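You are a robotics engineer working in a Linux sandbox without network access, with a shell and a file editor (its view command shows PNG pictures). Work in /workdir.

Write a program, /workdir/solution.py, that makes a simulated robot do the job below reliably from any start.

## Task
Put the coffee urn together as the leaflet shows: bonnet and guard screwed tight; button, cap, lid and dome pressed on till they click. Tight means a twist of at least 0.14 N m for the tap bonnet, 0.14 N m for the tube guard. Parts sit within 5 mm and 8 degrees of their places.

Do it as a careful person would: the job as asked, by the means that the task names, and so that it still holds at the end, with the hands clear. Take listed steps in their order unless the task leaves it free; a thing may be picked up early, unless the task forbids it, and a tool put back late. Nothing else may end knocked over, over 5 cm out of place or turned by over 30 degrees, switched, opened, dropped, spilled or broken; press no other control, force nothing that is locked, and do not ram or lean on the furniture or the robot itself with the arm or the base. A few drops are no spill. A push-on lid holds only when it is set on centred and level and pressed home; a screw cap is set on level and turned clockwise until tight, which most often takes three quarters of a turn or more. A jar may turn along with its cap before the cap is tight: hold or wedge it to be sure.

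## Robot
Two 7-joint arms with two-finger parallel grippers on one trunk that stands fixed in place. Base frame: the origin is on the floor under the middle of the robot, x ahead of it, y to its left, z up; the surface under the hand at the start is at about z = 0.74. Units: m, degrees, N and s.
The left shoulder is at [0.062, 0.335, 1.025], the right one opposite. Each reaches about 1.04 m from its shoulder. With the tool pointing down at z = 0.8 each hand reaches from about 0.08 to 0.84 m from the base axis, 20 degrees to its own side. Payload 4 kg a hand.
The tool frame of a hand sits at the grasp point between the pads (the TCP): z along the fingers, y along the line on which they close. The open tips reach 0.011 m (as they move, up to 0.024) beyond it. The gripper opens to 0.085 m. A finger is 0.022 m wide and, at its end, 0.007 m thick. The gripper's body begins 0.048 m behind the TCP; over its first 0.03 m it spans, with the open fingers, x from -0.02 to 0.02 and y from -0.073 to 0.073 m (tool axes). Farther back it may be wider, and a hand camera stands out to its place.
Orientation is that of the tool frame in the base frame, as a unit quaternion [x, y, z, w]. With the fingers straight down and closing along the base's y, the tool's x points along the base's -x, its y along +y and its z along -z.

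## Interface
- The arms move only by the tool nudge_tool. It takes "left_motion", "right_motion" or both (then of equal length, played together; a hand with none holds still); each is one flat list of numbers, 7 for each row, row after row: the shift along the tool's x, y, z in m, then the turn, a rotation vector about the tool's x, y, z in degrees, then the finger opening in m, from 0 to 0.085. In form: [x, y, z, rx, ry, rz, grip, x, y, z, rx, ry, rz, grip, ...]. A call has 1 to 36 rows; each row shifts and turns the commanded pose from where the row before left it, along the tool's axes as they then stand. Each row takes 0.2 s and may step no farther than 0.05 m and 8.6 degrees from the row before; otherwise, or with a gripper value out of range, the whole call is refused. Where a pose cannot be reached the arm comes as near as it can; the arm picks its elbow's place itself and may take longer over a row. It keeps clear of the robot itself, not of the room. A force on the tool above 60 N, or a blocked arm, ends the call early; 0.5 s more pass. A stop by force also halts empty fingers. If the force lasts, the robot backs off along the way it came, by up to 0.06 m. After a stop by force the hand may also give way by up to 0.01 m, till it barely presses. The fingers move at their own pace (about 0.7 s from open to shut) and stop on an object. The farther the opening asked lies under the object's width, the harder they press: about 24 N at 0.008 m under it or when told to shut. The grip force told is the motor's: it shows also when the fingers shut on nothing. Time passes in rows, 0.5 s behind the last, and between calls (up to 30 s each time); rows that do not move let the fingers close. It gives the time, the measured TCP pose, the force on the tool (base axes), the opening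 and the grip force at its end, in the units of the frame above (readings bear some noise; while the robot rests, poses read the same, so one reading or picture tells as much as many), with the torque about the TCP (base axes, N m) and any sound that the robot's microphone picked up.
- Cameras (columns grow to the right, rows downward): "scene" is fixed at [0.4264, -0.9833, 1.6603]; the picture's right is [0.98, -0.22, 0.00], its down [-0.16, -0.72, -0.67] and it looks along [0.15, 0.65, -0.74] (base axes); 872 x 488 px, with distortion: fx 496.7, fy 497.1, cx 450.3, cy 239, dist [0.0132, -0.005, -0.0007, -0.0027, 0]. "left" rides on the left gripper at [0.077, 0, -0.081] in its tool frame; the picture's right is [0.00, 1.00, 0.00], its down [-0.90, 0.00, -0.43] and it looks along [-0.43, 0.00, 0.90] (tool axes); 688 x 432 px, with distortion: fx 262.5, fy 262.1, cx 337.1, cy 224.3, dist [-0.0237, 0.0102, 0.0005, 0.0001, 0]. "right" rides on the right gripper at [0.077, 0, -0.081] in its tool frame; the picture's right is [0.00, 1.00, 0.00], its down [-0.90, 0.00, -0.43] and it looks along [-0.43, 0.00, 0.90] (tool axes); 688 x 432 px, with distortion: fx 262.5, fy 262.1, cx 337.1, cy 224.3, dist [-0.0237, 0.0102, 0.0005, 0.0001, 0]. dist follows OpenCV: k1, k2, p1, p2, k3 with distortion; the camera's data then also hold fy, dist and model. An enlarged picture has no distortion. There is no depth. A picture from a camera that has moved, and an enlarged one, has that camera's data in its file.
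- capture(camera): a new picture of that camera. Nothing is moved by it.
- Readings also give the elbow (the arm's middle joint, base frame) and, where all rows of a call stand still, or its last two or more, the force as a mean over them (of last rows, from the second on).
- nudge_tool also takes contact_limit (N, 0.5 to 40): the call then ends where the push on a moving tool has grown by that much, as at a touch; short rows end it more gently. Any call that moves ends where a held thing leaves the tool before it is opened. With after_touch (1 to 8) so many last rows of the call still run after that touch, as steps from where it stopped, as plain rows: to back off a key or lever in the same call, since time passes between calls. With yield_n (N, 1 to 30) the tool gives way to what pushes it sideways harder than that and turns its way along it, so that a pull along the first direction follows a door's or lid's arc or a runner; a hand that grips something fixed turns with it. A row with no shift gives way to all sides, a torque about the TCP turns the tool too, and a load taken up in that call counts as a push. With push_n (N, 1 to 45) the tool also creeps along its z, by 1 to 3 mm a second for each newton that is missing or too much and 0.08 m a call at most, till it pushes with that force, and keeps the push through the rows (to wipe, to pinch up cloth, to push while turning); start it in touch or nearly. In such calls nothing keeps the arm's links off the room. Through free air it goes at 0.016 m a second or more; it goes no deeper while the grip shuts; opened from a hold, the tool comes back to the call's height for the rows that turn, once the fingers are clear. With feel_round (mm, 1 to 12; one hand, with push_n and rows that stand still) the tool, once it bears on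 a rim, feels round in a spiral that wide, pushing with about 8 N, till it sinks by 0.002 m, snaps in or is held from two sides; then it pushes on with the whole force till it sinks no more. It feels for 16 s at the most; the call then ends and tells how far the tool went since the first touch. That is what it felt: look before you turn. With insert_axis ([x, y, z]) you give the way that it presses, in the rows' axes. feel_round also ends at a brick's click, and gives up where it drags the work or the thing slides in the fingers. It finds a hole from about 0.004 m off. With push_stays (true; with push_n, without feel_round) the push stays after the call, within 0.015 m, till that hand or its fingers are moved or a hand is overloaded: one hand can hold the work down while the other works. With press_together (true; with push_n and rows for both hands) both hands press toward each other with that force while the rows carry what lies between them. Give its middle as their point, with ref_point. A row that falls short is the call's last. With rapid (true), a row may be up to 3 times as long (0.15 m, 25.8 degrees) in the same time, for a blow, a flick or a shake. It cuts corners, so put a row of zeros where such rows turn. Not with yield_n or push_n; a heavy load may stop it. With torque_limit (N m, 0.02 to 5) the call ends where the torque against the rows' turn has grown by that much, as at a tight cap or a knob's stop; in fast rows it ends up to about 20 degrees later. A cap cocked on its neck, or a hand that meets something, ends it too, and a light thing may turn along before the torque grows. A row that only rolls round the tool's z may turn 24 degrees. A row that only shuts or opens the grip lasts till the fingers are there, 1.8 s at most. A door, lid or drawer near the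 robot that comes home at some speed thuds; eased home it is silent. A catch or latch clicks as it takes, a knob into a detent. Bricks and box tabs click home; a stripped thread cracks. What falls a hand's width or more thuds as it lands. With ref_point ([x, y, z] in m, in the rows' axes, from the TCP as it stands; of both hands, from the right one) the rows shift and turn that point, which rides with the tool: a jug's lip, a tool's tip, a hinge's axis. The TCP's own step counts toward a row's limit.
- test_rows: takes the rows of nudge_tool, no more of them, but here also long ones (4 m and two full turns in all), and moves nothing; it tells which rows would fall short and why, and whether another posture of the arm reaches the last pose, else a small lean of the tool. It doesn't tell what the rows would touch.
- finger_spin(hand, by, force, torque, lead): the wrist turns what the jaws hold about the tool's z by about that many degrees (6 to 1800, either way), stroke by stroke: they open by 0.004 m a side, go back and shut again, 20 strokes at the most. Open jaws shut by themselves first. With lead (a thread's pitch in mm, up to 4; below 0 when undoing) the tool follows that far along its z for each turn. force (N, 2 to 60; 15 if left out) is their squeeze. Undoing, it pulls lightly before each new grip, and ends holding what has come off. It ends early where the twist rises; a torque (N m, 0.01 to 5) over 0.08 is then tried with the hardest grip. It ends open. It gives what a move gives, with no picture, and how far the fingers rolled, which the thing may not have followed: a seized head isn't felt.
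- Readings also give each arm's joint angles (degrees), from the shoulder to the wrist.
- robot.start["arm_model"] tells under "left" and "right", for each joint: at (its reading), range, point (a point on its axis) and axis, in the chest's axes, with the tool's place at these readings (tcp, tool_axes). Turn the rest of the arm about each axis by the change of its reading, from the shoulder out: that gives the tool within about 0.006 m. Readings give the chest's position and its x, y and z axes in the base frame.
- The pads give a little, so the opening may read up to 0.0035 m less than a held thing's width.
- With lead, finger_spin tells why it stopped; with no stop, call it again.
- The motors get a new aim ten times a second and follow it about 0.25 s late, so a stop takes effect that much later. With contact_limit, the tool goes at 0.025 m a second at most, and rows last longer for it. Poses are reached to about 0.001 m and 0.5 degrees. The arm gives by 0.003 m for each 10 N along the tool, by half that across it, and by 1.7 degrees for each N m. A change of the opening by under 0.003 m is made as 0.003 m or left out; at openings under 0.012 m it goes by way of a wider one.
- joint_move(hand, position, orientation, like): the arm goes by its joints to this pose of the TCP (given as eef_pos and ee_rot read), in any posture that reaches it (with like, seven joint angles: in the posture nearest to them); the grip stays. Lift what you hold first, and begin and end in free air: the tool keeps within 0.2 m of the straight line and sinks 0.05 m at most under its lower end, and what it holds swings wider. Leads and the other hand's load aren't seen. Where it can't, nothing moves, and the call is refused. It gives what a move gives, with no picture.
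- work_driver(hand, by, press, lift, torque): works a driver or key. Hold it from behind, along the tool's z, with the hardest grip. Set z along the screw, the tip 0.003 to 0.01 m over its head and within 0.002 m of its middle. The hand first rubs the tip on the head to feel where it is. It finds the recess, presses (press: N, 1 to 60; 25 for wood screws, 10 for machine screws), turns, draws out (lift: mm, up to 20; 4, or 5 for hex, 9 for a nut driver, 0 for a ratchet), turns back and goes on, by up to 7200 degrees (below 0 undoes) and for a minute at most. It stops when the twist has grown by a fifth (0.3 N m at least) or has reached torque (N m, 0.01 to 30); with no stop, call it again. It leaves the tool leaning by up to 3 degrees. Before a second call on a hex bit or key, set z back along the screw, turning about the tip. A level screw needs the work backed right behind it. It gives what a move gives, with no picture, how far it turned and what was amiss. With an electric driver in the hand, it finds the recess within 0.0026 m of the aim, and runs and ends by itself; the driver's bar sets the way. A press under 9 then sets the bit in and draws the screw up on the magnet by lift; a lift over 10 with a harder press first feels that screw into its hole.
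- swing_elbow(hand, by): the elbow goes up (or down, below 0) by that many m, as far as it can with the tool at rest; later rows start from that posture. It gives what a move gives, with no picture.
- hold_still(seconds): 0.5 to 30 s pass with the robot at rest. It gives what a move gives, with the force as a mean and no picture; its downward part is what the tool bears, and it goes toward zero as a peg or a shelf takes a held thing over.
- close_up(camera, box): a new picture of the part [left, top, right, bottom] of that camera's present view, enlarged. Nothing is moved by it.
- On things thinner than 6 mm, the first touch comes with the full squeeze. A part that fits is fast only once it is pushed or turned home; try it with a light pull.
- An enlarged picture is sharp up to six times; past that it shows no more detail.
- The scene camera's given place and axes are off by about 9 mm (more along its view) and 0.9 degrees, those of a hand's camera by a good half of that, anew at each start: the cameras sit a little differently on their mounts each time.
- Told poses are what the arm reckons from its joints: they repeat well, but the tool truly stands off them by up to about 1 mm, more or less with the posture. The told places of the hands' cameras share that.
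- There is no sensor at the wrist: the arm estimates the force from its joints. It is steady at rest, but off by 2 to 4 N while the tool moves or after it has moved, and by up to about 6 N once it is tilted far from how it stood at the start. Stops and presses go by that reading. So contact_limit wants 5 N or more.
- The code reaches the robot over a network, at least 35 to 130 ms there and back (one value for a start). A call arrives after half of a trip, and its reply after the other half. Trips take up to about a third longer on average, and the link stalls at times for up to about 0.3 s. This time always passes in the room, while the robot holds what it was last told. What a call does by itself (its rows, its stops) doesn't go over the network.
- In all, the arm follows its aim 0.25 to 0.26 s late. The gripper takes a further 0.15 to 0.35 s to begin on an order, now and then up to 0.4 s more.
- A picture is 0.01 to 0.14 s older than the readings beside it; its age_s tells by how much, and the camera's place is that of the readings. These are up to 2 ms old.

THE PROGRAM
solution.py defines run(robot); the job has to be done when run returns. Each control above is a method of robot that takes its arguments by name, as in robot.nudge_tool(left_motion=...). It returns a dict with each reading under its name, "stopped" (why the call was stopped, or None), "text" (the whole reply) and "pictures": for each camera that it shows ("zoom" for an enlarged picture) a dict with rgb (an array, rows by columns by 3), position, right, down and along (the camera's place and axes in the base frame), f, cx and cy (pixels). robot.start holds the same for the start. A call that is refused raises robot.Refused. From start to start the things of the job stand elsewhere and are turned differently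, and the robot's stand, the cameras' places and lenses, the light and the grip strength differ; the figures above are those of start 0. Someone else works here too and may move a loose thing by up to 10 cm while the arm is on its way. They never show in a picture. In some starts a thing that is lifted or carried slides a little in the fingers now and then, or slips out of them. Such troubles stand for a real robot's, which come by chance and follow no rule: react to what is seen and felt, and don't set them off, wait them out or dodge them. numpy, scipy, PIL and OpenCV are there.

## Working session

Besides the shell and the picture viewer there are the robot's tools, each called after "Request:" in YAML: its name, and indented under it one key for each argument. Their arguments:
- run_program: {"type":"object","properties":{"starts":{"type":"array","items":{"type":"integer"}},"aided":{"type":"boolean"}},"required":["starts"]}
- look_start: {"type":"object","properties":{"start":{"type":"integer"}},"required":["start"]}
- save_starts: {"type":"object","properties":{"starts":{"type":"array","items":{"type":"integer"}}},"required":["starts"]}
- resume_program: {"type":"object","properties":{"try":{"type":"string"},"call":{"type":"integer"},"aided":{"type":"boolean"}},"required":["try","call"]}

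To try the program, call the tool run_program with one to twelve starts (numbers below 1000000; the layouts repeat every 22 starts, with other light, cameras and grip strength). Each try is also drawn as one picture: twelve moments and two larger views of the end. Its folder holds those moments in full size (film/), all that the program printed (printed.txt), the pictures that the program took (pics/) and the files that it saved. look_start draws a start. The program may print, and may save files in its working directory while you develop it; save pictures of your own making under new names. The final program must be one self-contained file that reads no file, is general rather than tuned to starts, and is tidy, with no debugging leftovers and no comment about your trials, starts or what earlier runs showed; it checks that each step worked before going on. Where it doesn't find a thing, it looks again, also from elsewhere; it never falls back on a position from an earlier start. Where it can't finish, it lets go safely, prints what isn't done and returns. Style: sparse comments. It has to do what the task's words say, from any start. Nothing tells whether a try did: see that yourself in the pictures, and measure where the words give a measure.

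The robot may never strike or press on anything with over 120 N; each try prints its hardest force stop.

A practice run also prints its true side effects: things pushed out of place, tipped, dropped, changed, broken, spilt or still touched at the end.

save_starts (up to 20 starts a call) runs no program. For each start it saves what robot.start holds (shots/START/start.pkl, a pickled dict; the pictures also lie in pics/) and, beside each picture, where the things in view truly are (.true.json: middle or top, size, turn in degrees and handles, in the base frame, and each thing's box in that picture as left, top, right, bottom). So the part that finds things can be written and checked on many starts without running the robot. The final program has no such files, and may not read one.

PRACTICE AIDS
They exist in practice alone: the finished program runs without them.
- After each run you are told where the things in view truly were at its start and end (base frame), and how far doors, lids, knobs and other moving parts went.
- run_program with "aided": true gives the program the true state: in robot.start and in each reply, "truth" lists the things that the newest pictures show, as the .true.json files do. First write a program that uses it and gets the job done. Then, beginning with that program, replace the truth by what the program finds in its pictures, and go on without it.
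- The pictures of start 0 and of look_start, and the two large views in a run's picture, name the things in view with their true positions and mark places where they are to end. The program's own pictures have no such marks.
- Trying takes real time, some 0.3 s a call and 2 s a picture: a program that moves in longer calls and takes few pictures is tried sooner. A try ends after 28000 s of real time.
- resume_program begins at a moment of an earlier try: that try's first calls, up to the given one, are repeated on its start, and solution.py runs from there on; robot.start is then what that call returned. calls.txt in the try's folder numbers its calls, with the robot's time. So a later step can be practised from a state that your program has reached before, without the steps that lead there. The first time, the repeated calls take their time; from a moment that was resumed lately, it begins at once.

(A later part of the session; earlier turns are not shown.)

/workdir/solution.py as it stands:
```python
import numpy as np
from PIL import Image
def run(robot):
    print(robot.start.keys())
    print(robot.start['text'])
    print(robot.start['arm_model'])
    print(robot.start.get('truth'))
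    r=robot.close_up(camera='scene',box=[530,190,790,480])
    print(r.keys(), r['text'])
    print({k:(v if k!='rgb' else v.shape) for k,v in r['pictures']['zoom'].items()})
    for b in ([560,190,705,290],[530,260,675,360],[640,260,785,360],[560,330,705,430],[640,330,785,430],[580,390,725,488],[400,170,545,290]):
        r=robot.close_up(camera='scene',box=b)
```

View /workdir/w/leaf.png

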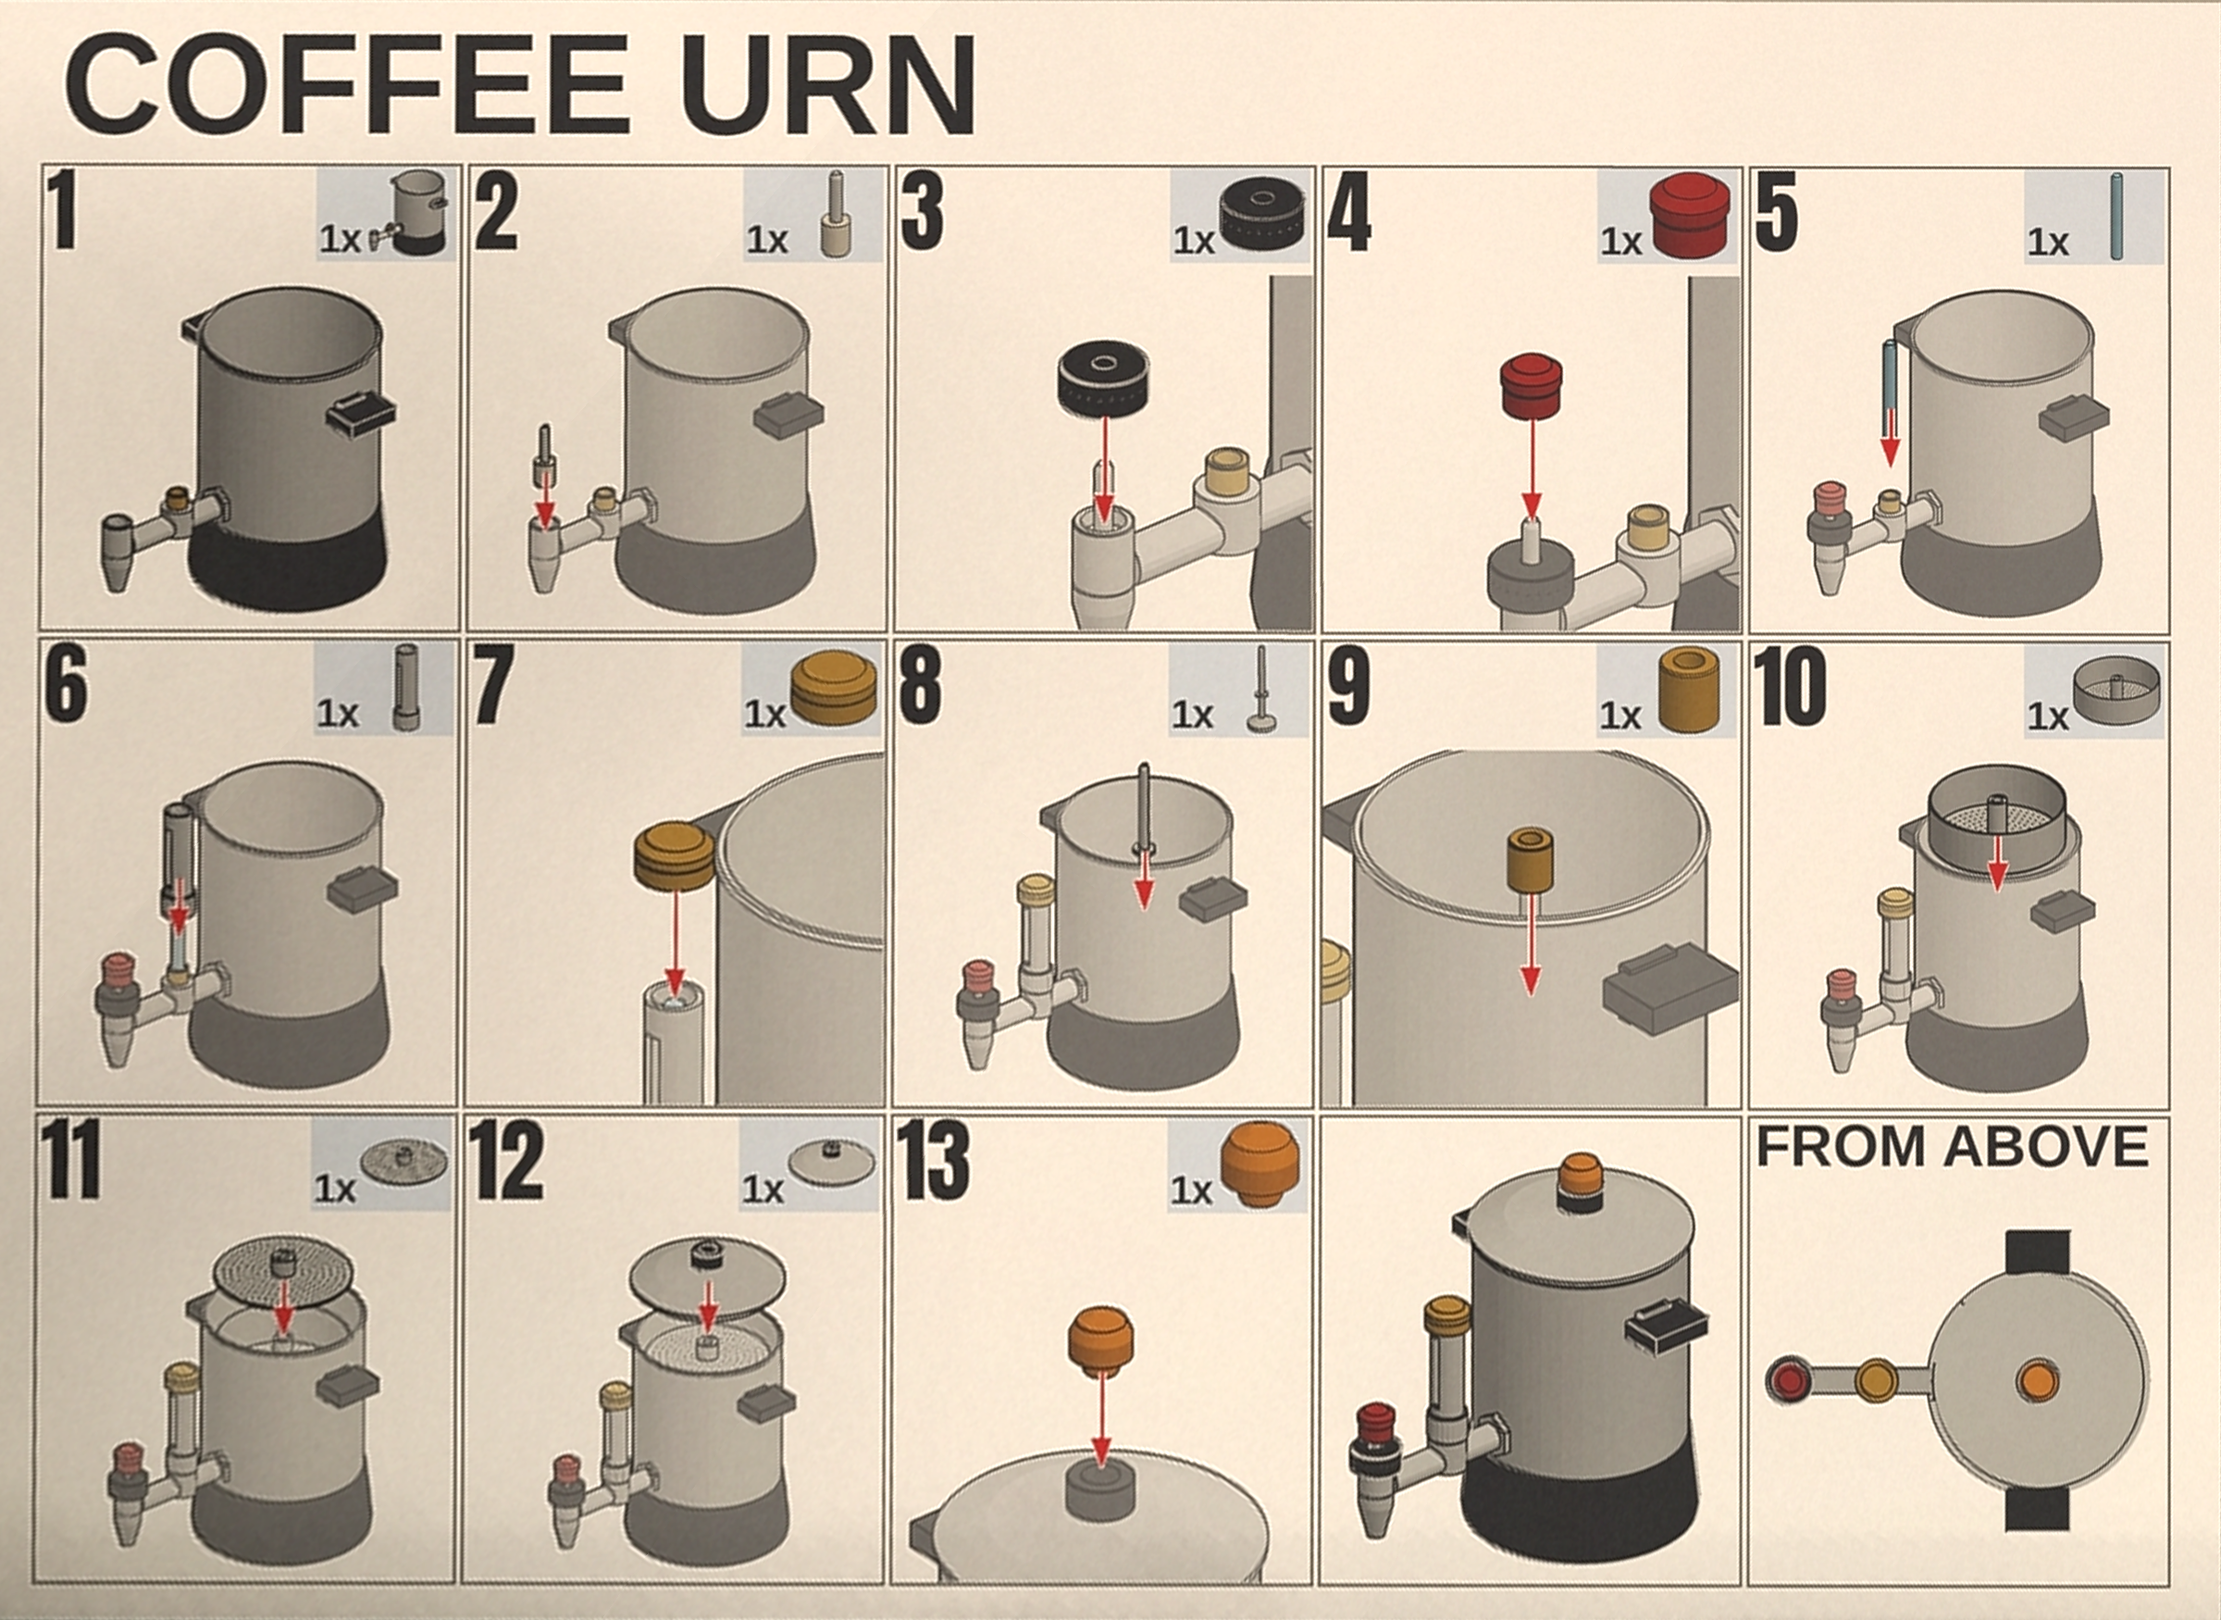

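View /workdir/w/sc0.png

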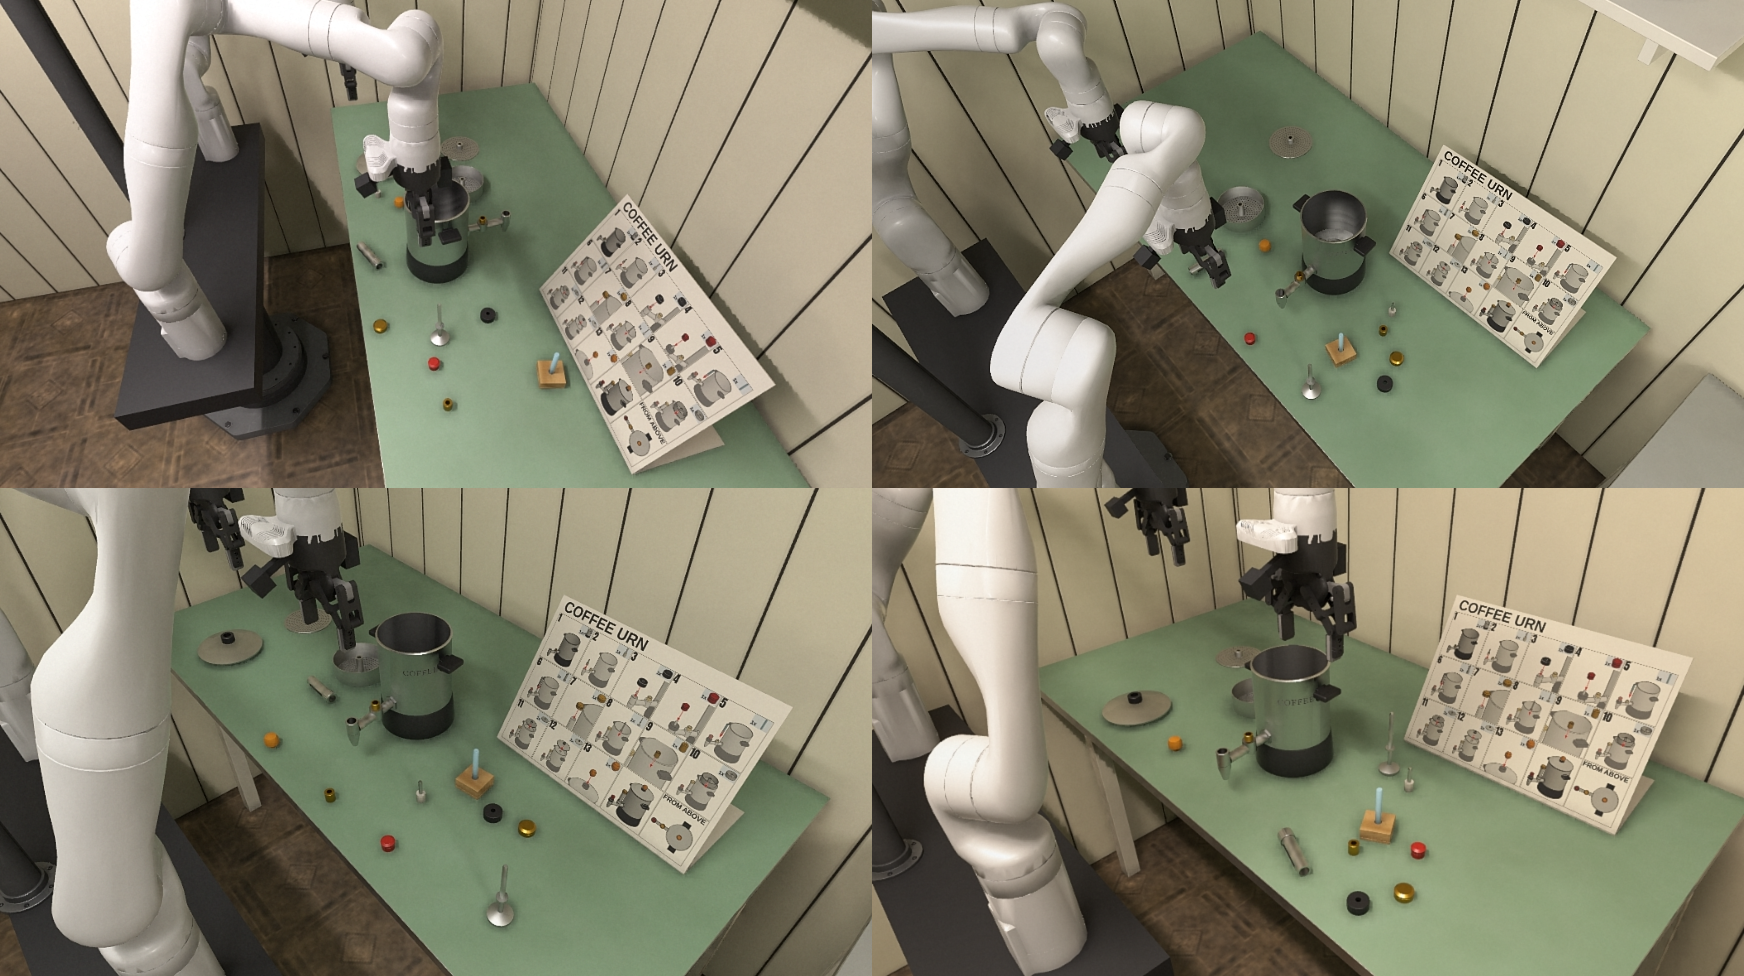

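View /workdir/w/sc4.png

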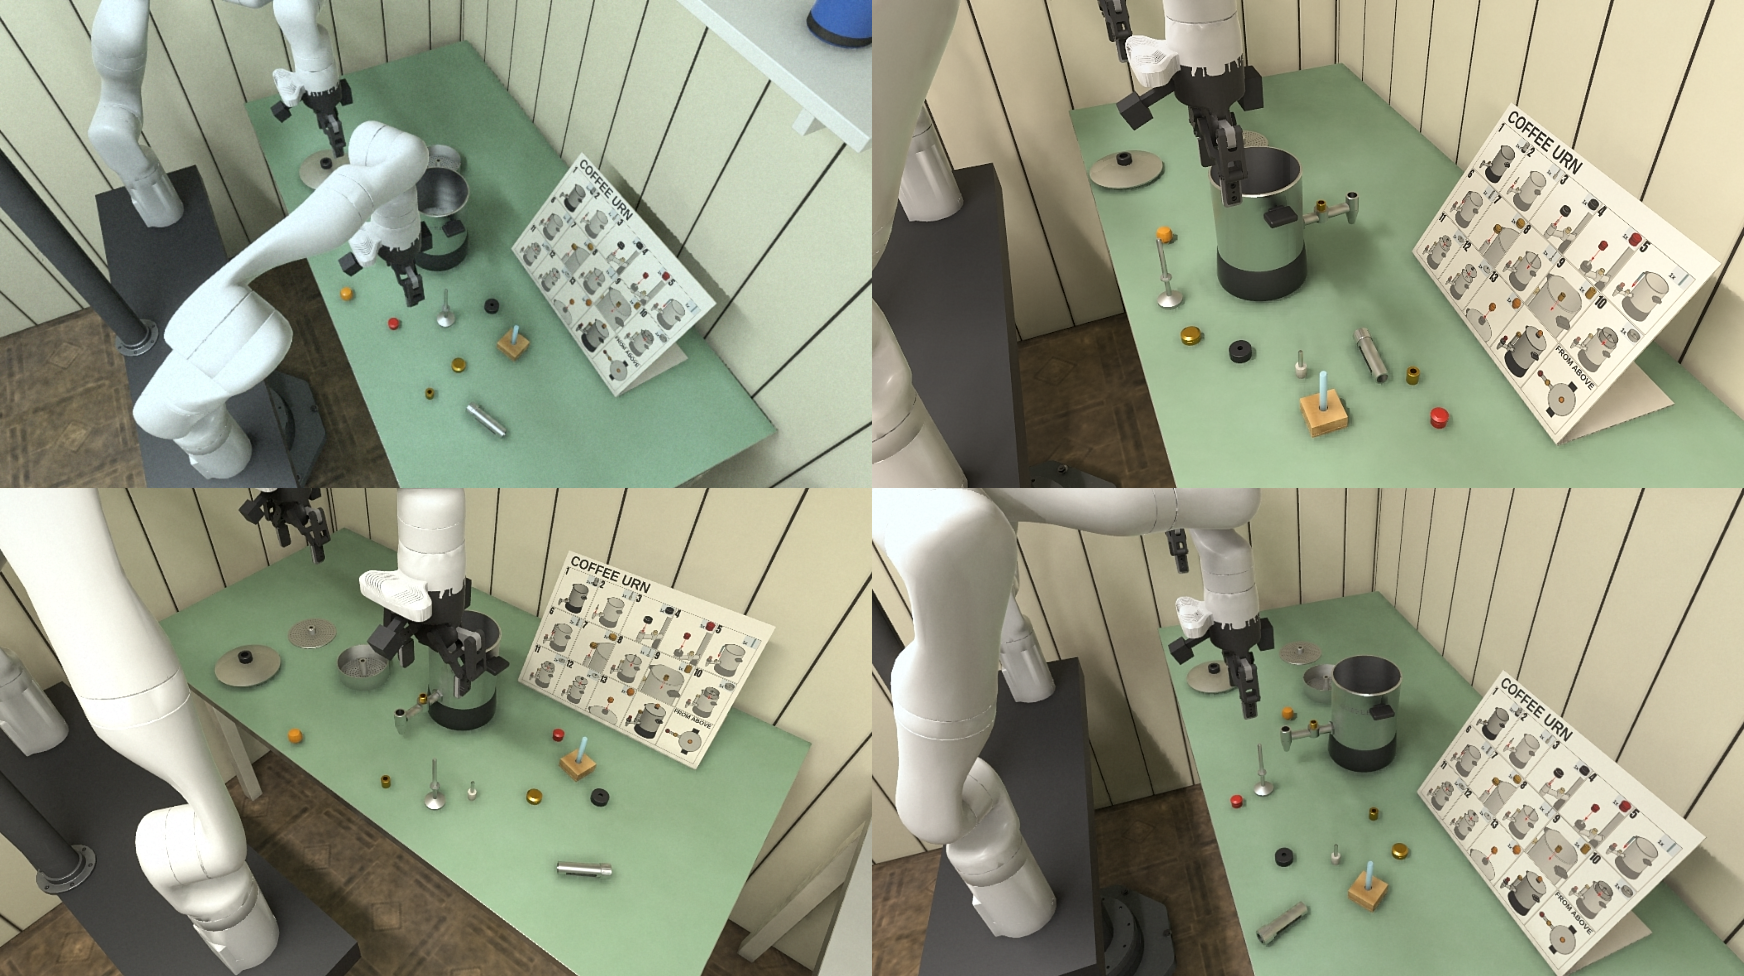

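View /workdir/w/sc12.png

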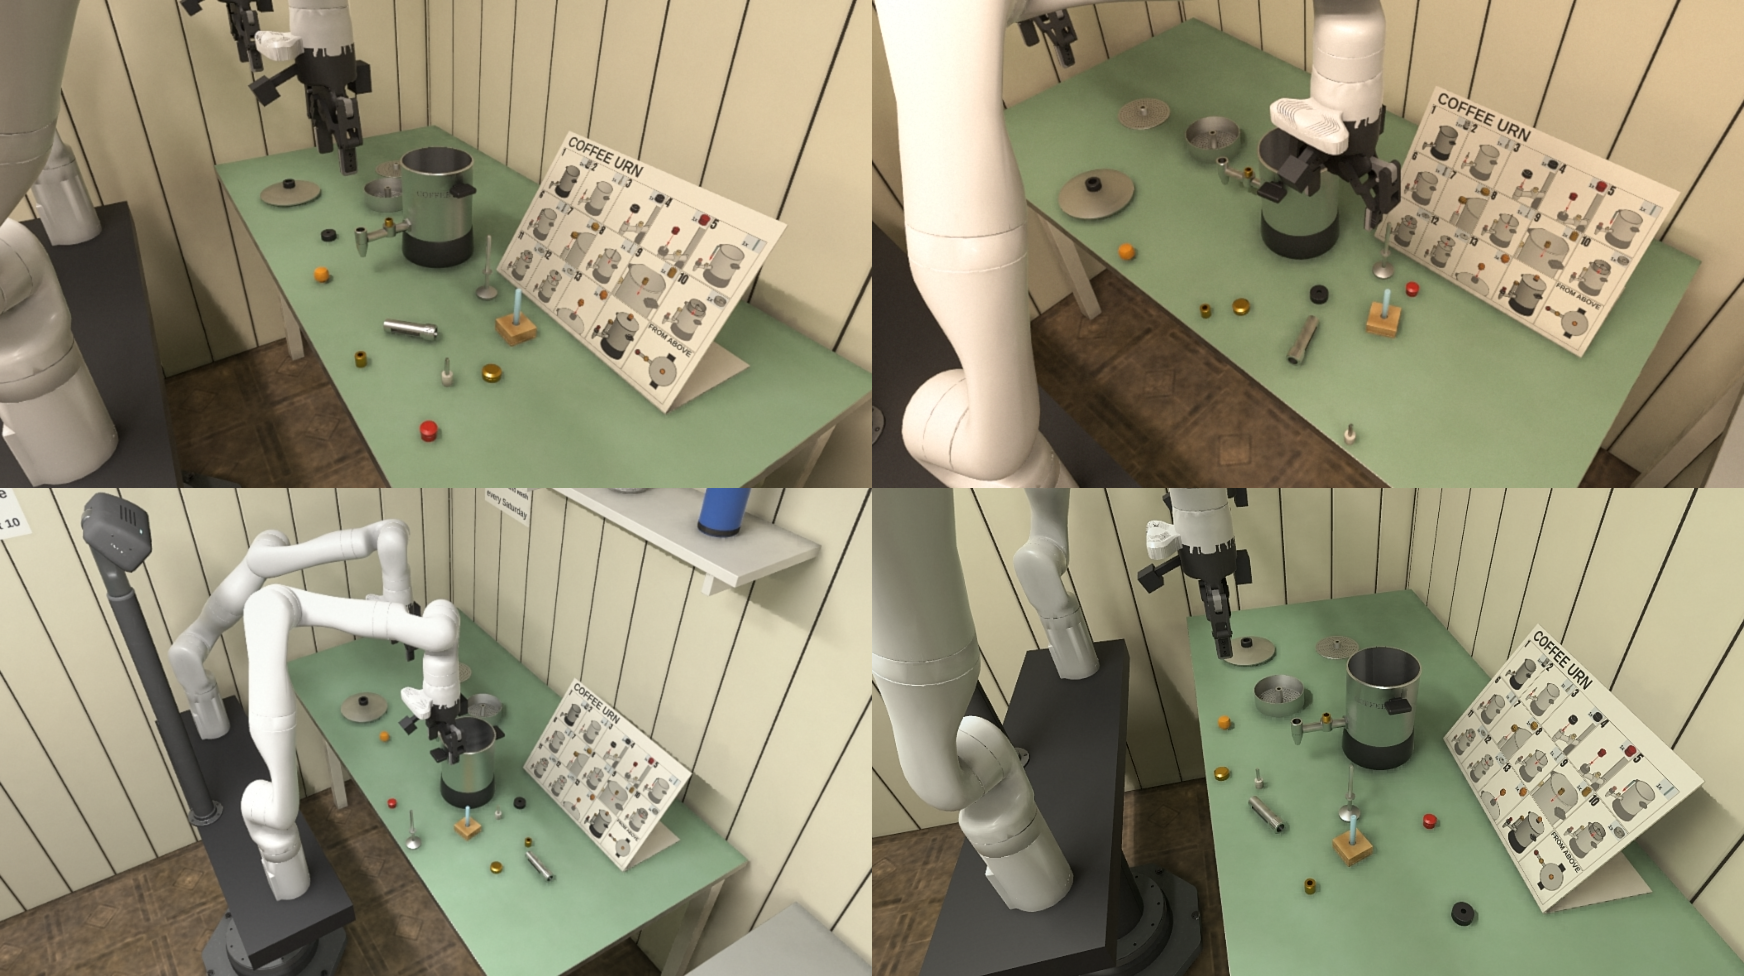

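```bash
cd /workdir; cat > w/base.py <<'E'
import time, pickle
import numpy as np, cv2
from scipy.spatial.transform import Rotation as Rot
np.set_printoptions(precision=4, suppress=True, linewidth=160)
def down(yaw):
    return Rot.from_euler('z',yaw,degrees=True).as_matrix()@np.diag([-1.,1,-1])
class Arm:
    def __init__(s,robot,side):
        s.r=robot; s.side=side; s.read(robot.start); s.g=0.085
    def read(s,r):
        s.last=r
        s.p=np.array(r[s.side+'_eef_pos']); s.R=Rot.from_quat(r[s.side+'_ee_rot']).as_matrix()
        s.q=np.array(r[s.side+'_joint angles']); s.F=np.array(r[s.side+'_wrist_force']); s.w=r[s.side+'_gripper_width']
    def rows(s,p,R,step=0.045,ang=8):
        rv=Rot.from_matrix(s.R.T@R).as_rotvec()
        n=int(max(1,np.ceil(np.linalg.norm(p-s.p)/step),np.ceil(np.degrees(np.linalg.norm(rv))/ang)))
        rows=[];Rc=s.R
        for i in range(n):
            rows+=list(Rc.T@(p-s.p)/n)+list(np.degrees(rv)/n)+[s.g]
            Rc=Rc@Rot.from_rotvec(rv/n).as_matrix()
        return [float(x) for x in rows]
    def go(s,p,R=None,step=0.045,**kw):
        R=s.R if R is None else R
        rows=s.rows(np.array(p,float),R,step)
        for i in range(0,len(rows),252):
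            t=time.time()
            r=s.r.nudge_tool(**{s.side+'_motion':rows[i:i+252]},**kw); s.read(r)
            if r['stopped']: print('STOP',r['stopped']); break
        return r
    def grip(s,g):
        s.g=g
        r=s.r.nudge_tool(**{s.side+'_motion':[0,0,0,0,0,0,g]}); s.read(r); return r
    def look(s,target,dist,yaw,pitch=0):
        R=down(yaw)@Rot.from_euler('y',pitch,degrees=True).as_matrix()
        ax=R@np.array([-0.43,0,0.9]); c=np.array(target)-ax*dist
        return s.go(c-R@np.array([0.077,0,-0.081]),R)
E
cat w/base.py > solution.py; cat >> solution.py <<'E'
def run(robot):
    A=Arm(robot,'right'); L=Arm(robot,'left')
    T={t['name']:np.array(t['centre']) for t in robot.start['truth']}
    r=L.go([0.35,0.45,1.05])
    print(r['text'], r.keys(), r['pictures'].keys())
    r=robot.capture(camera='right'); print(r['text'], r.keys())
    r=robot.test_rows(right_motion=[0.5,0,0,0,0,0,0.08,0,0,0,0,0,170,0.08]); print(r)
    r=A.go([0.55,-0.4,1.1],down(0)); print(r['text'])
    r=A.go([0.66,-0.22,1.06],down(0)); robot.capture(camera='right')
    r=A.look([0.63,-0.22,0.8],0.32,0,25.5); robot.capture(camera='right'); print(r['text'])
    robot.close_up(camera='right',box=[237,161,437,287])
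    r=A.go([0.5,-0.45,1.05],down(0))
    r=A.go([0.5,-0.5,0.9],down(0)); robot.capture(camera='right')
    r=A.grip(0); print(r['text']); robot.capture(camera='right')
    r=robot.hold_still(seconds=1); print(r['text'])
E
```

```text
(no output)
```

Request:
run_program:
  starts: [0]
  aided: true

```text
start 0: the program ran to its end; ended at 18 s after 15 calls; force stops 0; side effects: none; picture: runs/003_start0/film.png
truly, at the start (base frame, m): urn body middle [0.642, -0.22, 0.842], turned 96.0 degrees; tap plunger middle [0.48, 0.033, 0.765], turned -32.0 degrees; sight tube middle [0.741, -0.58, 0.787], turned -103.0 degrees; pump stem middle [0.544, -0.442, 0.804], turned 113.0 degrees; spacer sleeve middle [0.525, -0.592, 0.75], turned 69.0 degrees; coffee basket middle [0.711, 0.007, 0.76], turned -75.0 degrees; spreader plate middle [0.751, 0.188, 0.749], turned 33.0 degrees; tap bonnet middle [0.659, -0.413, 0.747], turned -20.0 degrees; tap button middle [0.518, -0.501, 0.749], turned 1.0 degrees; tube guard middle [0.429, -0.183, 0.752], turned 114.0 degrees; guard cap middle [0.425, -0.385, 0.747], turned 116.0 degrees; urn lid middle [0.51, 0.166, 0.76], turned 10.0 degrees; lid dome middle [0.531, -0.017, 0.754], turned 85.0 degrees; tube holder middle [0.741, -0.58, 0.751], turned -103.0 degrees
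truly, at the end (base frame, m): urn body middle [0.642, -0.22, 0.842], turned 96.0 degrees; tap plunger middle [0.48, 0.033, 0.765], turned -32.0 degrees; sight tube middle [0.741, -0.58, 0.787], turned -103.0 degrees; pump stem middle [0.544, -0.442, 0.804], turned 113.0 degrees; spacer sleeve middle [0.525, -0.592, 0.75], turned 69.0 degrees; coffee basket middle [0.711, 0.007, 0.76], turned -75.0 degrees; spreader plate middle [0.751, 0.188, 0.749], turned 33.0 degrees; tap bonnet middle [0.659, -0.413, 0.747], turned -20.0 degrees; tap button middle [0.518, -0.501, 0.749], turned 1.0 degrees; tube guard middle [0.429, -0.183, 0.752], turned 114.0 degrees; guard cap middle [0.425, -0.385, 0.747], turned 116.0 degrees; urn lid middle [0.51, 0.166, 0.76], turned 10.0 degrees; lid dome middle [0.531, -0.017, 0.754], turned 85.0 degrees; tube holder middle [0.741, -0.58, 0.751], turned -103.0 degrees; leaflet middle [0.9, -0.577, 0.873], turned -88.0 degrees
t_wrist_force: [-0.7, 0.5, 1.0]
left_torque: [0.09, -0.14, 0.07]
left_gripper_width: 0.0853
left_finger_force: 0.0
left_joint angles: [-91.7, 23.2, -93.1, 102.8, 23.6, 79.4, 173.7]
left_elbow: [0.0429, 0.4899, 1.4139]
right_eef_pos: [0.6591, -0.2208, 1.0482]
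right_ee_rot: [-0.003, 0.999, 0.001, -0.047]
right_wrist_force: [-1.0, 0.2, 0.6]
right_torque: [-0.02, -0.07, 0.08]
right_gripper_width: 0.0853
right_finger_force: 0.1
right_joint angles: [22.5, 57.7, 73.1, 26.1, -60.2, 117.3, -175.1]
right_elbow: [0.3948, -0.202, 1.245]
right hand out of reach, approached as far as the arm can: row 2 (row 2: joint 6, 7 at its end (1 is at the shoulder); short by 0.011 m and 6.0 degrees)
right joints allow a turn about the tool's z of: [0.0, -360.0]
chest position: [0.0002, 0.0002, 1.0248]
chest axes: [[1.0, 0.0, 0.0], [0.0, 1.0, 0.0], [0.0, 0.0, 1.0]]
clock: 16.4
left_eef_pos: [0.3503, 0.4496, 1.0495]
left_ee_rot: [0.0, 1.0, 0.0, 0.0]
left_wrist_force: [-1.2, 0.6, 1.4]
left_mean force: [-1.24, 0.6, 1.41]
left_torque: [0.01, -0.18, 0.0]
left_gripper_width: 0.0853
left_finger_force: 0.1
left_joint angles: [-91.7, 23.2, -93.1, 102.8, 23.6, 79.4, 173.7]
left_elbow: [0.0429, 0.4899, 1.4139]
right_eef_pos: [0.499, -0.5009, 0.9005]
right_ee_rot: [0.0, 1.0, -0.004, -0.001]
right_wrist_force: [-0.8, 0.3, -0.4]
right_mean force: [-0.84, 0.32, -0.28]
right_torque: [0.24, -0.08, -0.1]
right_gripper_width: 0.0
right_finger_force: 18.1
right_joint angles: [20.8, 50.2, 77.1, 95.9, -50.2, 75.9, -114.5]
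right_elbow: [0.3701, -0.2241, 1.289]
right joints allow a turn about the tool's z of: [70.0, -360.0]
chest position: [0.0002, 0.0002, 1.0248]
chest axes: [[1.0, 0.0, 0.0], [0.0, 1.0, 0.0], [0.0, 0.0, 1.0]]
clock: 18.1
left_eef_pos: [0.3503, 0.4496, 1.0495]
left_ee_rot: [0.0, 1.0, 0.0, 0.0]
left_wrist_force: [-1.2, 0.7, 1.4]
left_mean force: [-1.24, 0.63, 1.38]
left_torque: [0.0, -0.17, 0.0]
left_gripper_width: 0.0853
left_finger_force: 0.1
left_joint angles: [-91.7, 23.2, -93.1, 102.8, 23.6, 79.4, 173.7]
left_elbow: [0.0429, 0.4899, 1.4139]
right_eef_pos: [0.4989, -0.5009, 0.9005]
right_ee_rot: [0.0, 1.0, -0.004, -0.001]
right_wrist_force: [-0.7, 0.3, -0.5]
right_mean force: [-0.76, 0.33, -0.45]
right_torque: [0.22, -0.07, -0.07]
right_gripper_width: 0.0
right_finger_force: 17.4
right_joint angles: [20.8, 50.2, 77.1, 96.0, -50.2, 75.9, -114.5]
right_elbow: [0.3701, -0.2241, 1.289]
chest position: [0.0002, 0.0002, 1.0248]
chest axes: [[1.0, 0.0, 0.0], [0.0, 1.0, 0.0], [0.0, 0.0, 1.0]]
```

```bash
cd /workdir; head -c 4200 runs/003_start0/printed.txt | grep -v -E "^(left|right)_(eef|ee_|wrist|torque|grip|finger|elbow)|^chest"; cat runs/003_start0/calls.txt | cut -c1-150; ls runs/003_start0/pics
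```

```text
clock: 4.8
left_joint angles: [-91.8, 23.2, -93.2, 102.8, 23.6, 79.4, 173.8]
right_joint angles: [27.5, 28.8, 59.7, 78.7, -24.7, 86.1, -149.6]
left joints allow a turn about the tool's z of: [50.0, -360.0]
taken dict_keys(['stopped', 'text', 'taken', 'truth', 'pictures'])
{'stopped': None, 'text': "right hand would fall short: row 1, 2 (row 1: the arm would meet the robot's body; short by 0.095 m and 0.0 degrees; no clear posture reaches the last pose from here)", 'right hand would fall short': "row 1, 2 (row 1: the arm would meet the robot's body; short by 0.095 m and 0.0 degrees; no clear posture reaches the last pose from here)", 'truth': [{'name': 'urn body', 'centre': [0.642, -0.22, 0.842], 'size': [0.204, 0.26, 0.205], 'yaw': 96.0, 'tilt': 0, 'foot_top_z': [0.74, 0.945]}, {'name': 'tap plunger', 'centre': [0.48, 0.033, 0.765], 'size': [0.016, 0.016, 0.05], 'yaw': -32.0, 'tilt': 0, 'foot_top_z': [0.74, 0.79]}, {'name': 'sight tube', 'centre': [0.741, -0.58, 0.787], 'size': [0.01, 0.01, 0.085], 'yaw': -103.0, 'tilt': 0, 'foot_top_z': [0.745, 0.83]}, {'name': 'pump stem', 'centre': [0.544, -0.442, 0.804], 'size': [0.04, 0.04, 0.128], 'yaw': 113.0, 'tilt': 0, 'foot_top_z': [0.74, 0.868]}, {'name': 'spacer sleeve', 'centre': [0.525, -0.592, 0.75], 'size': [0.018, 0.017, 0.02], 'yaw': 69.0, 'tilt': 0, 'foot_top_z': [0.74, 0.76]}, {'name': 'coffee basket', 'centre': [0.711, 0.007, 0.76], 'size': [0.117, 0.116, 0.04], 'yaw': -75.0, 'tilt': 0, 'foot_top_z': [0.74, 0.78]}, {'name': 'spreader plate', 'centre': [0.751, 0.188, 0.749], 'size': [0.119, 0.116, 0.019], 'yaw': 33.0, 'tilt': 0, 'foot_top_z': [0.74, 0.759]}, {'name': 'tap bonnet', 'centre': [0.659, -0.413, 0.747], 'size': [0.033, 0.033, 0.015], 'yaw': -20.0, 'tilt': 0, 'foot_top_z': [0.74, 0.755]}, {'name':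 'tap button', 'centre': [0.518, -0.501, 0.749], 'size': [0.024, 0.024, 0.019], 'yaw': 1.0, 'tilt': 0, 'foot_top_z': [0.74, 0.759]}, {'name': 'tube guard', 'centre': [0.429, -0.183, 0.752], 'size': [0.026, 0.026, 0.088], 'yaw': 114.0, 'tilt': 92, 'foot_top_z': [0.738, 0.767]}, {'name': 'guard cap', 'centre': [0.425, -0.385, 0.747], 'size': [0.03, 0.03, 0.015], 'yaw': 116.0, 'tilt': 0, 'foot_top_z': [0.74, 0.755]}, {'name': 'urn lid', 'centre': [0.51, 0.166, 0.76], 'size': [0.146, 0.146, 0.04], 'yaw': 10.0, 'tilt': 0, 'foot_top_z': [0.74, 0.78]}, {'name': 'lid dome', 'centre': [0.531, -0.017, 0.754], 'size': [0.028, 0.028, 0.028], 'yaw': 85.0, 'tilt': 0, 'foot_top_z': [0.74, 0.768]}, {'name': 'tube holder', 'centre': [0.741, -0.58, 0.751], 'size': [0.05, 0.05, 0.022], 'yaw': -103.0, 'tilt': 0, 'foot_top_z': [0.74, 0.762]}], 'pictures': {}}
clock: 6.0
left_joint angles: [-91.9, 23.2, -93.2, 102.9, 23.6, 79.4, 173.8]
right_joint angles: [22.0, 31.9
1 4.8 s nudge_tool
2 4.9 s capture
3 5.0 s test_rows
4 6.0 s nudge_tool
5 8.4 s nudge_tool
6 8.5 s capture
7 10.5 s nudge_tool
8 10.6 s capture
9 10.7 s close_up
10 12.9 s nudge_tool
11 14.3 s nudge_tool
12 14.4 s capture
13 16.4 s nudge_tool
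14 16.5 s capture
15 18.1 s hold_still
000_left.json
000_left.png
000_right.json
000_right.png
000_scene.json
000_scene.png
002_right.json
002_right.png
007_right.json
007_right.png
009_right.json
009_right.png
010_zoom.json
010_zoom.png
014_right.json
014_right.png
016_right.json
016_right.png
```

View /workdir/runs/003_start0/film.png

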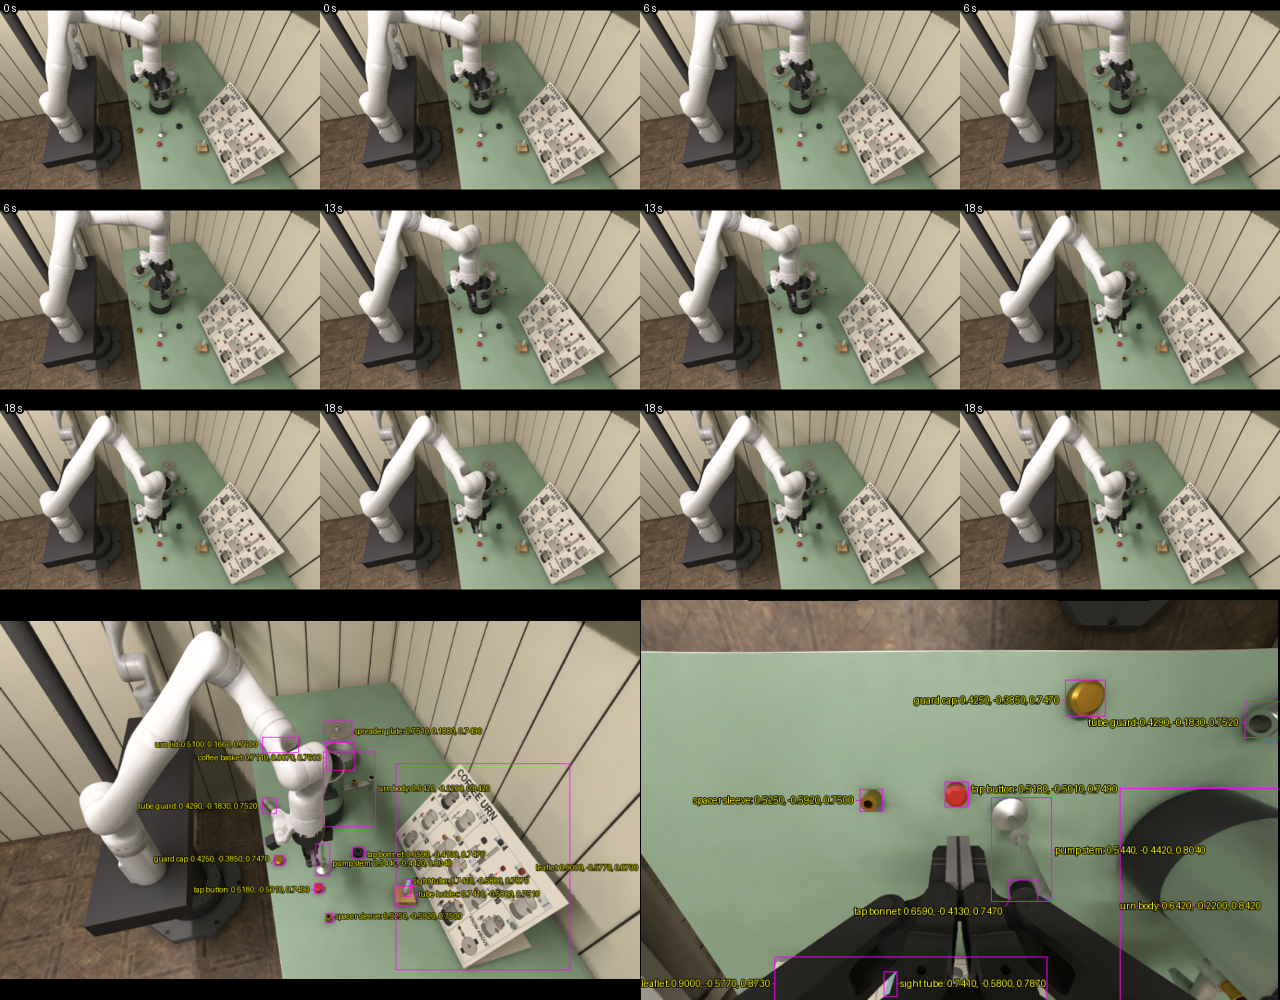

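```bash
cd /workdir; cat > w/base.py <<'E'
import time, pickle
import numpy as np, cv2
from scipy.spatial.transform import Rotation as Rot
np.set_printoptions(precision=4, suppress=True, linewidth=160)
def frame(yaw,tilt=0):
    """yaw: azimuth of the camera side; tilt>0: fingers lean toward the camera side (camera on top)"""
    return Rot.from_euler('ZY',[yaw,-tilt],degrees=True).as_matrix()@np.diag([1.,-1,-1])
CAM=np.array([0.077,0,-0.081])
class Arm:
    def __init__(s,robot,side):
        s.r=robot; s.side=side; s.read(robot.start); s.g=0.085
        s.S=np.array([0.062,0.335 if side=='left' else -0.335,1.025])
        yaw=np.degrees(np.arctan2(-s.R[0,1]*-1,s.R[1,1]*-1))
        tilt=np.degrees(np.arcsin(s.R[2,0]))
        az=s.az(s.p); q7=s.q[6]
        s.yaw=az+(yaw-az+180)%360-180; s.tilt=tilt
    def az(s,p): return np.degrees(np.arctan2(p[1]-s.S[1],p[0]-s.S[0]))
    def read(s,r):
        s.last=r
        s.p=np.array(r[s.side+'_eef_pos']); s.R=Rot.from_quat(r[s.side+'_ee_rot']).as_matrix()
        s.q=np.array(r[s.side+'_joint angles']); s.F=np.array(r[s.side+'_wrist_force']); s.w=r[s.side+'_gripper_width']; s.T=np.array(r[s.side+'_torque'])
    def go(s,p=None,yaw=None,tilt=None,step=0.045,ang=8,**kw):
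        p=s.p if p is None else np.array(p,float); yaw=s.yaw if yaw is None else yaw; tilt=s.tilt if tilt is None else tilt
        n=int(max(1,np.ceil(np.linalg.norm(p-s.p)/step),np.ceil(np.hypot(yaw-s.yaw,tilt-s.tilt)/(ang-0.5))))
        rows=[];pc,Rc=s.p,s.R
        for i in range(1,n+1):
            pn=s.p+(p-s.p)*i/n; Rn=frame(s.yaw+(yaw-s.yaw)*i/n,s.tilt+(tilt-s.tilt)*i/n)
            rows+=list(Rc.T@(pn-pc))+list(Rot.from_matrix(Rc.T@Rn).as_rotvec(degrees=True))+[s.g]; pc,Rc=pn,Rn
        rows=[float(x) for x in rows]
        for i in range(0,len(rows),252):
            r=s.r.nudge_tool(**{s.side+'_motion':rows[i:i+252]},**kw); s.read(r)
            if r['stopped']: print('STOP',r['stopped']); break
        y=np.degrees(np.arctan2(s.R[0,1],-s.R[1,1])); s.yaw=yaw+(y-yaw+180)%360-180; s.tilt=np.degrees(np.arctan2(s.R[2,0],-s.R[2,2]))
        s.notes(r)
        return r
    def notes(s,r):
        for l in r['text'].split('\n'):
            if not l.startswith(('left_','right_','chest','clock')) and 'joints allow' not in l: print('   NOTE',l)
    def grip(s,g):
        s.g=g
        r=s.r.nudge_tool(**{s.side+'_motion':[0,0,0,0,0,0,g]}); s.read(r); s.notes(r); return r
    def snap(s,name,target=None,half=0.03):
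        if target is None: r=s.r.capture(camera=s.side); pic=r['pictures'][s.side]
        else:
            R=s.R; c=s.p+R@CAM; d=R.T@(np.array(target)-c)
            x,y,z=d[1],-0.9026*d[0]-0.4305*d[2],-0.4305*d[0]+0.9026*d[2]
            k=s.r.start['pictures'][s.side]
            u,v=k['cx']+k['f']*x/z,k['cy']+k['f']*y/z; h=max(36,k['f']*half/z)
            r=s.r.close_up(camera=s.side,box=[max(0,u-h*688/432),max(0,v-h),min(688,u+h*688/432),min(432,v+h)]); pic=r['pictures']['zoom']
        pickle.dump(dict(pic=pic,p=s.p,R=s.R,w=s.w,truth=r.get('truth')),open(name+'.pkl','wb'))
        return r
    def look(s,target,dist,yaw,tilt=0,off=0):
        R=frame(yaw,tilt)
        a=np.radians(25.5+off)
        c=np.array(target)-R@np.array([-np.sin(a),0,np.cos(a)])*dist
        return s.go(c-R@CAM,yaw,tilt)
E
cat w/base.py > solution.py; cat >> solution.py <<'E'
def run(robot):
    A=Arm(robot,'right'); L=Arm(robot,'left')
    T={t['name']:np.array(t['centre']) for t in robot.start['truth']}
    print(A.yaw,A.tilt,L.yaw,L.tilt,A.q,L.q)
    L.go([0.35,0.45,1.05],L.yaw*0.5)
    A.go([0.45,-0.3,1.07],A.yaw*0.6)
    u=np.array([0.633,-0.05,0.945]); sg=np.sign(A.yaw)
    for i,yaw in enumerate([sg*140,sg*90,sg*45,0,-sg*45,-sg*90]):
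        A.go([0.47,-0.36,1.0],yaw); print(A.yaw,A.q); A.snap('cal%d'%i)
        A.snap('calz%d'%i,T['guard cap'])
    for n in ['guard cap','tap bonnet','spacer sleeve','tap button','tube guard','sight tube','pump stem','lid dome']:
        t=T[n]
        A.go([A.p[0],A.p[1],1.0])
        yaw=-110 if n!='lid dome' else -130
        z=0.89 if n in('sight tube','pump stem') else 0.85
        R=frame(yaw); 
        p=np.array([t[0],t[1],z])+R[:,0]*0.03
        A.go([p[0],p[1],1.0],yaw); A.go(p); print(n,A.q)
        A.snap(n.replace(' ','_'),t,0.02 if n not in('sight tube','pump stem','tube guard') else 0.06)
    A.go([A.p[0],A.p[1],1.03])
    A.go([0.45,-0.08,1.03],-130); A.go([0.44,-0.08,0.93]); A.snap('tap',[0.49,-0.05,0.83],0.05); A.snap('tapw')
    A.go([0.45,-0.08,1.03]); A.go([0.57,-0.05,1.03],0,20); print(A.q); A.snap('urn'); A.snap('urnz',[0.633,-0.05,0.8],0.05)
    A.go([0.4,-0.45,1.05],0,0)
    for n in ['urn lid','spreader plate','coffee basket','tap plunger']:
        t=T[n]; yaw=120; R=frame(yaw)
        p=np.array([t[0],t[1],0.88])+R[:,0]*0.03
        L.go([L.p[0],L.p[1],1.0]);L.go([p[0],p[1],1.0],yaw); L.go(p); print(n,L.q)
        L.snap(n.replace(' ','_'),t,0.07 if n!='tap plunger' else 0.03)
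E
```

```text
(no output)
```

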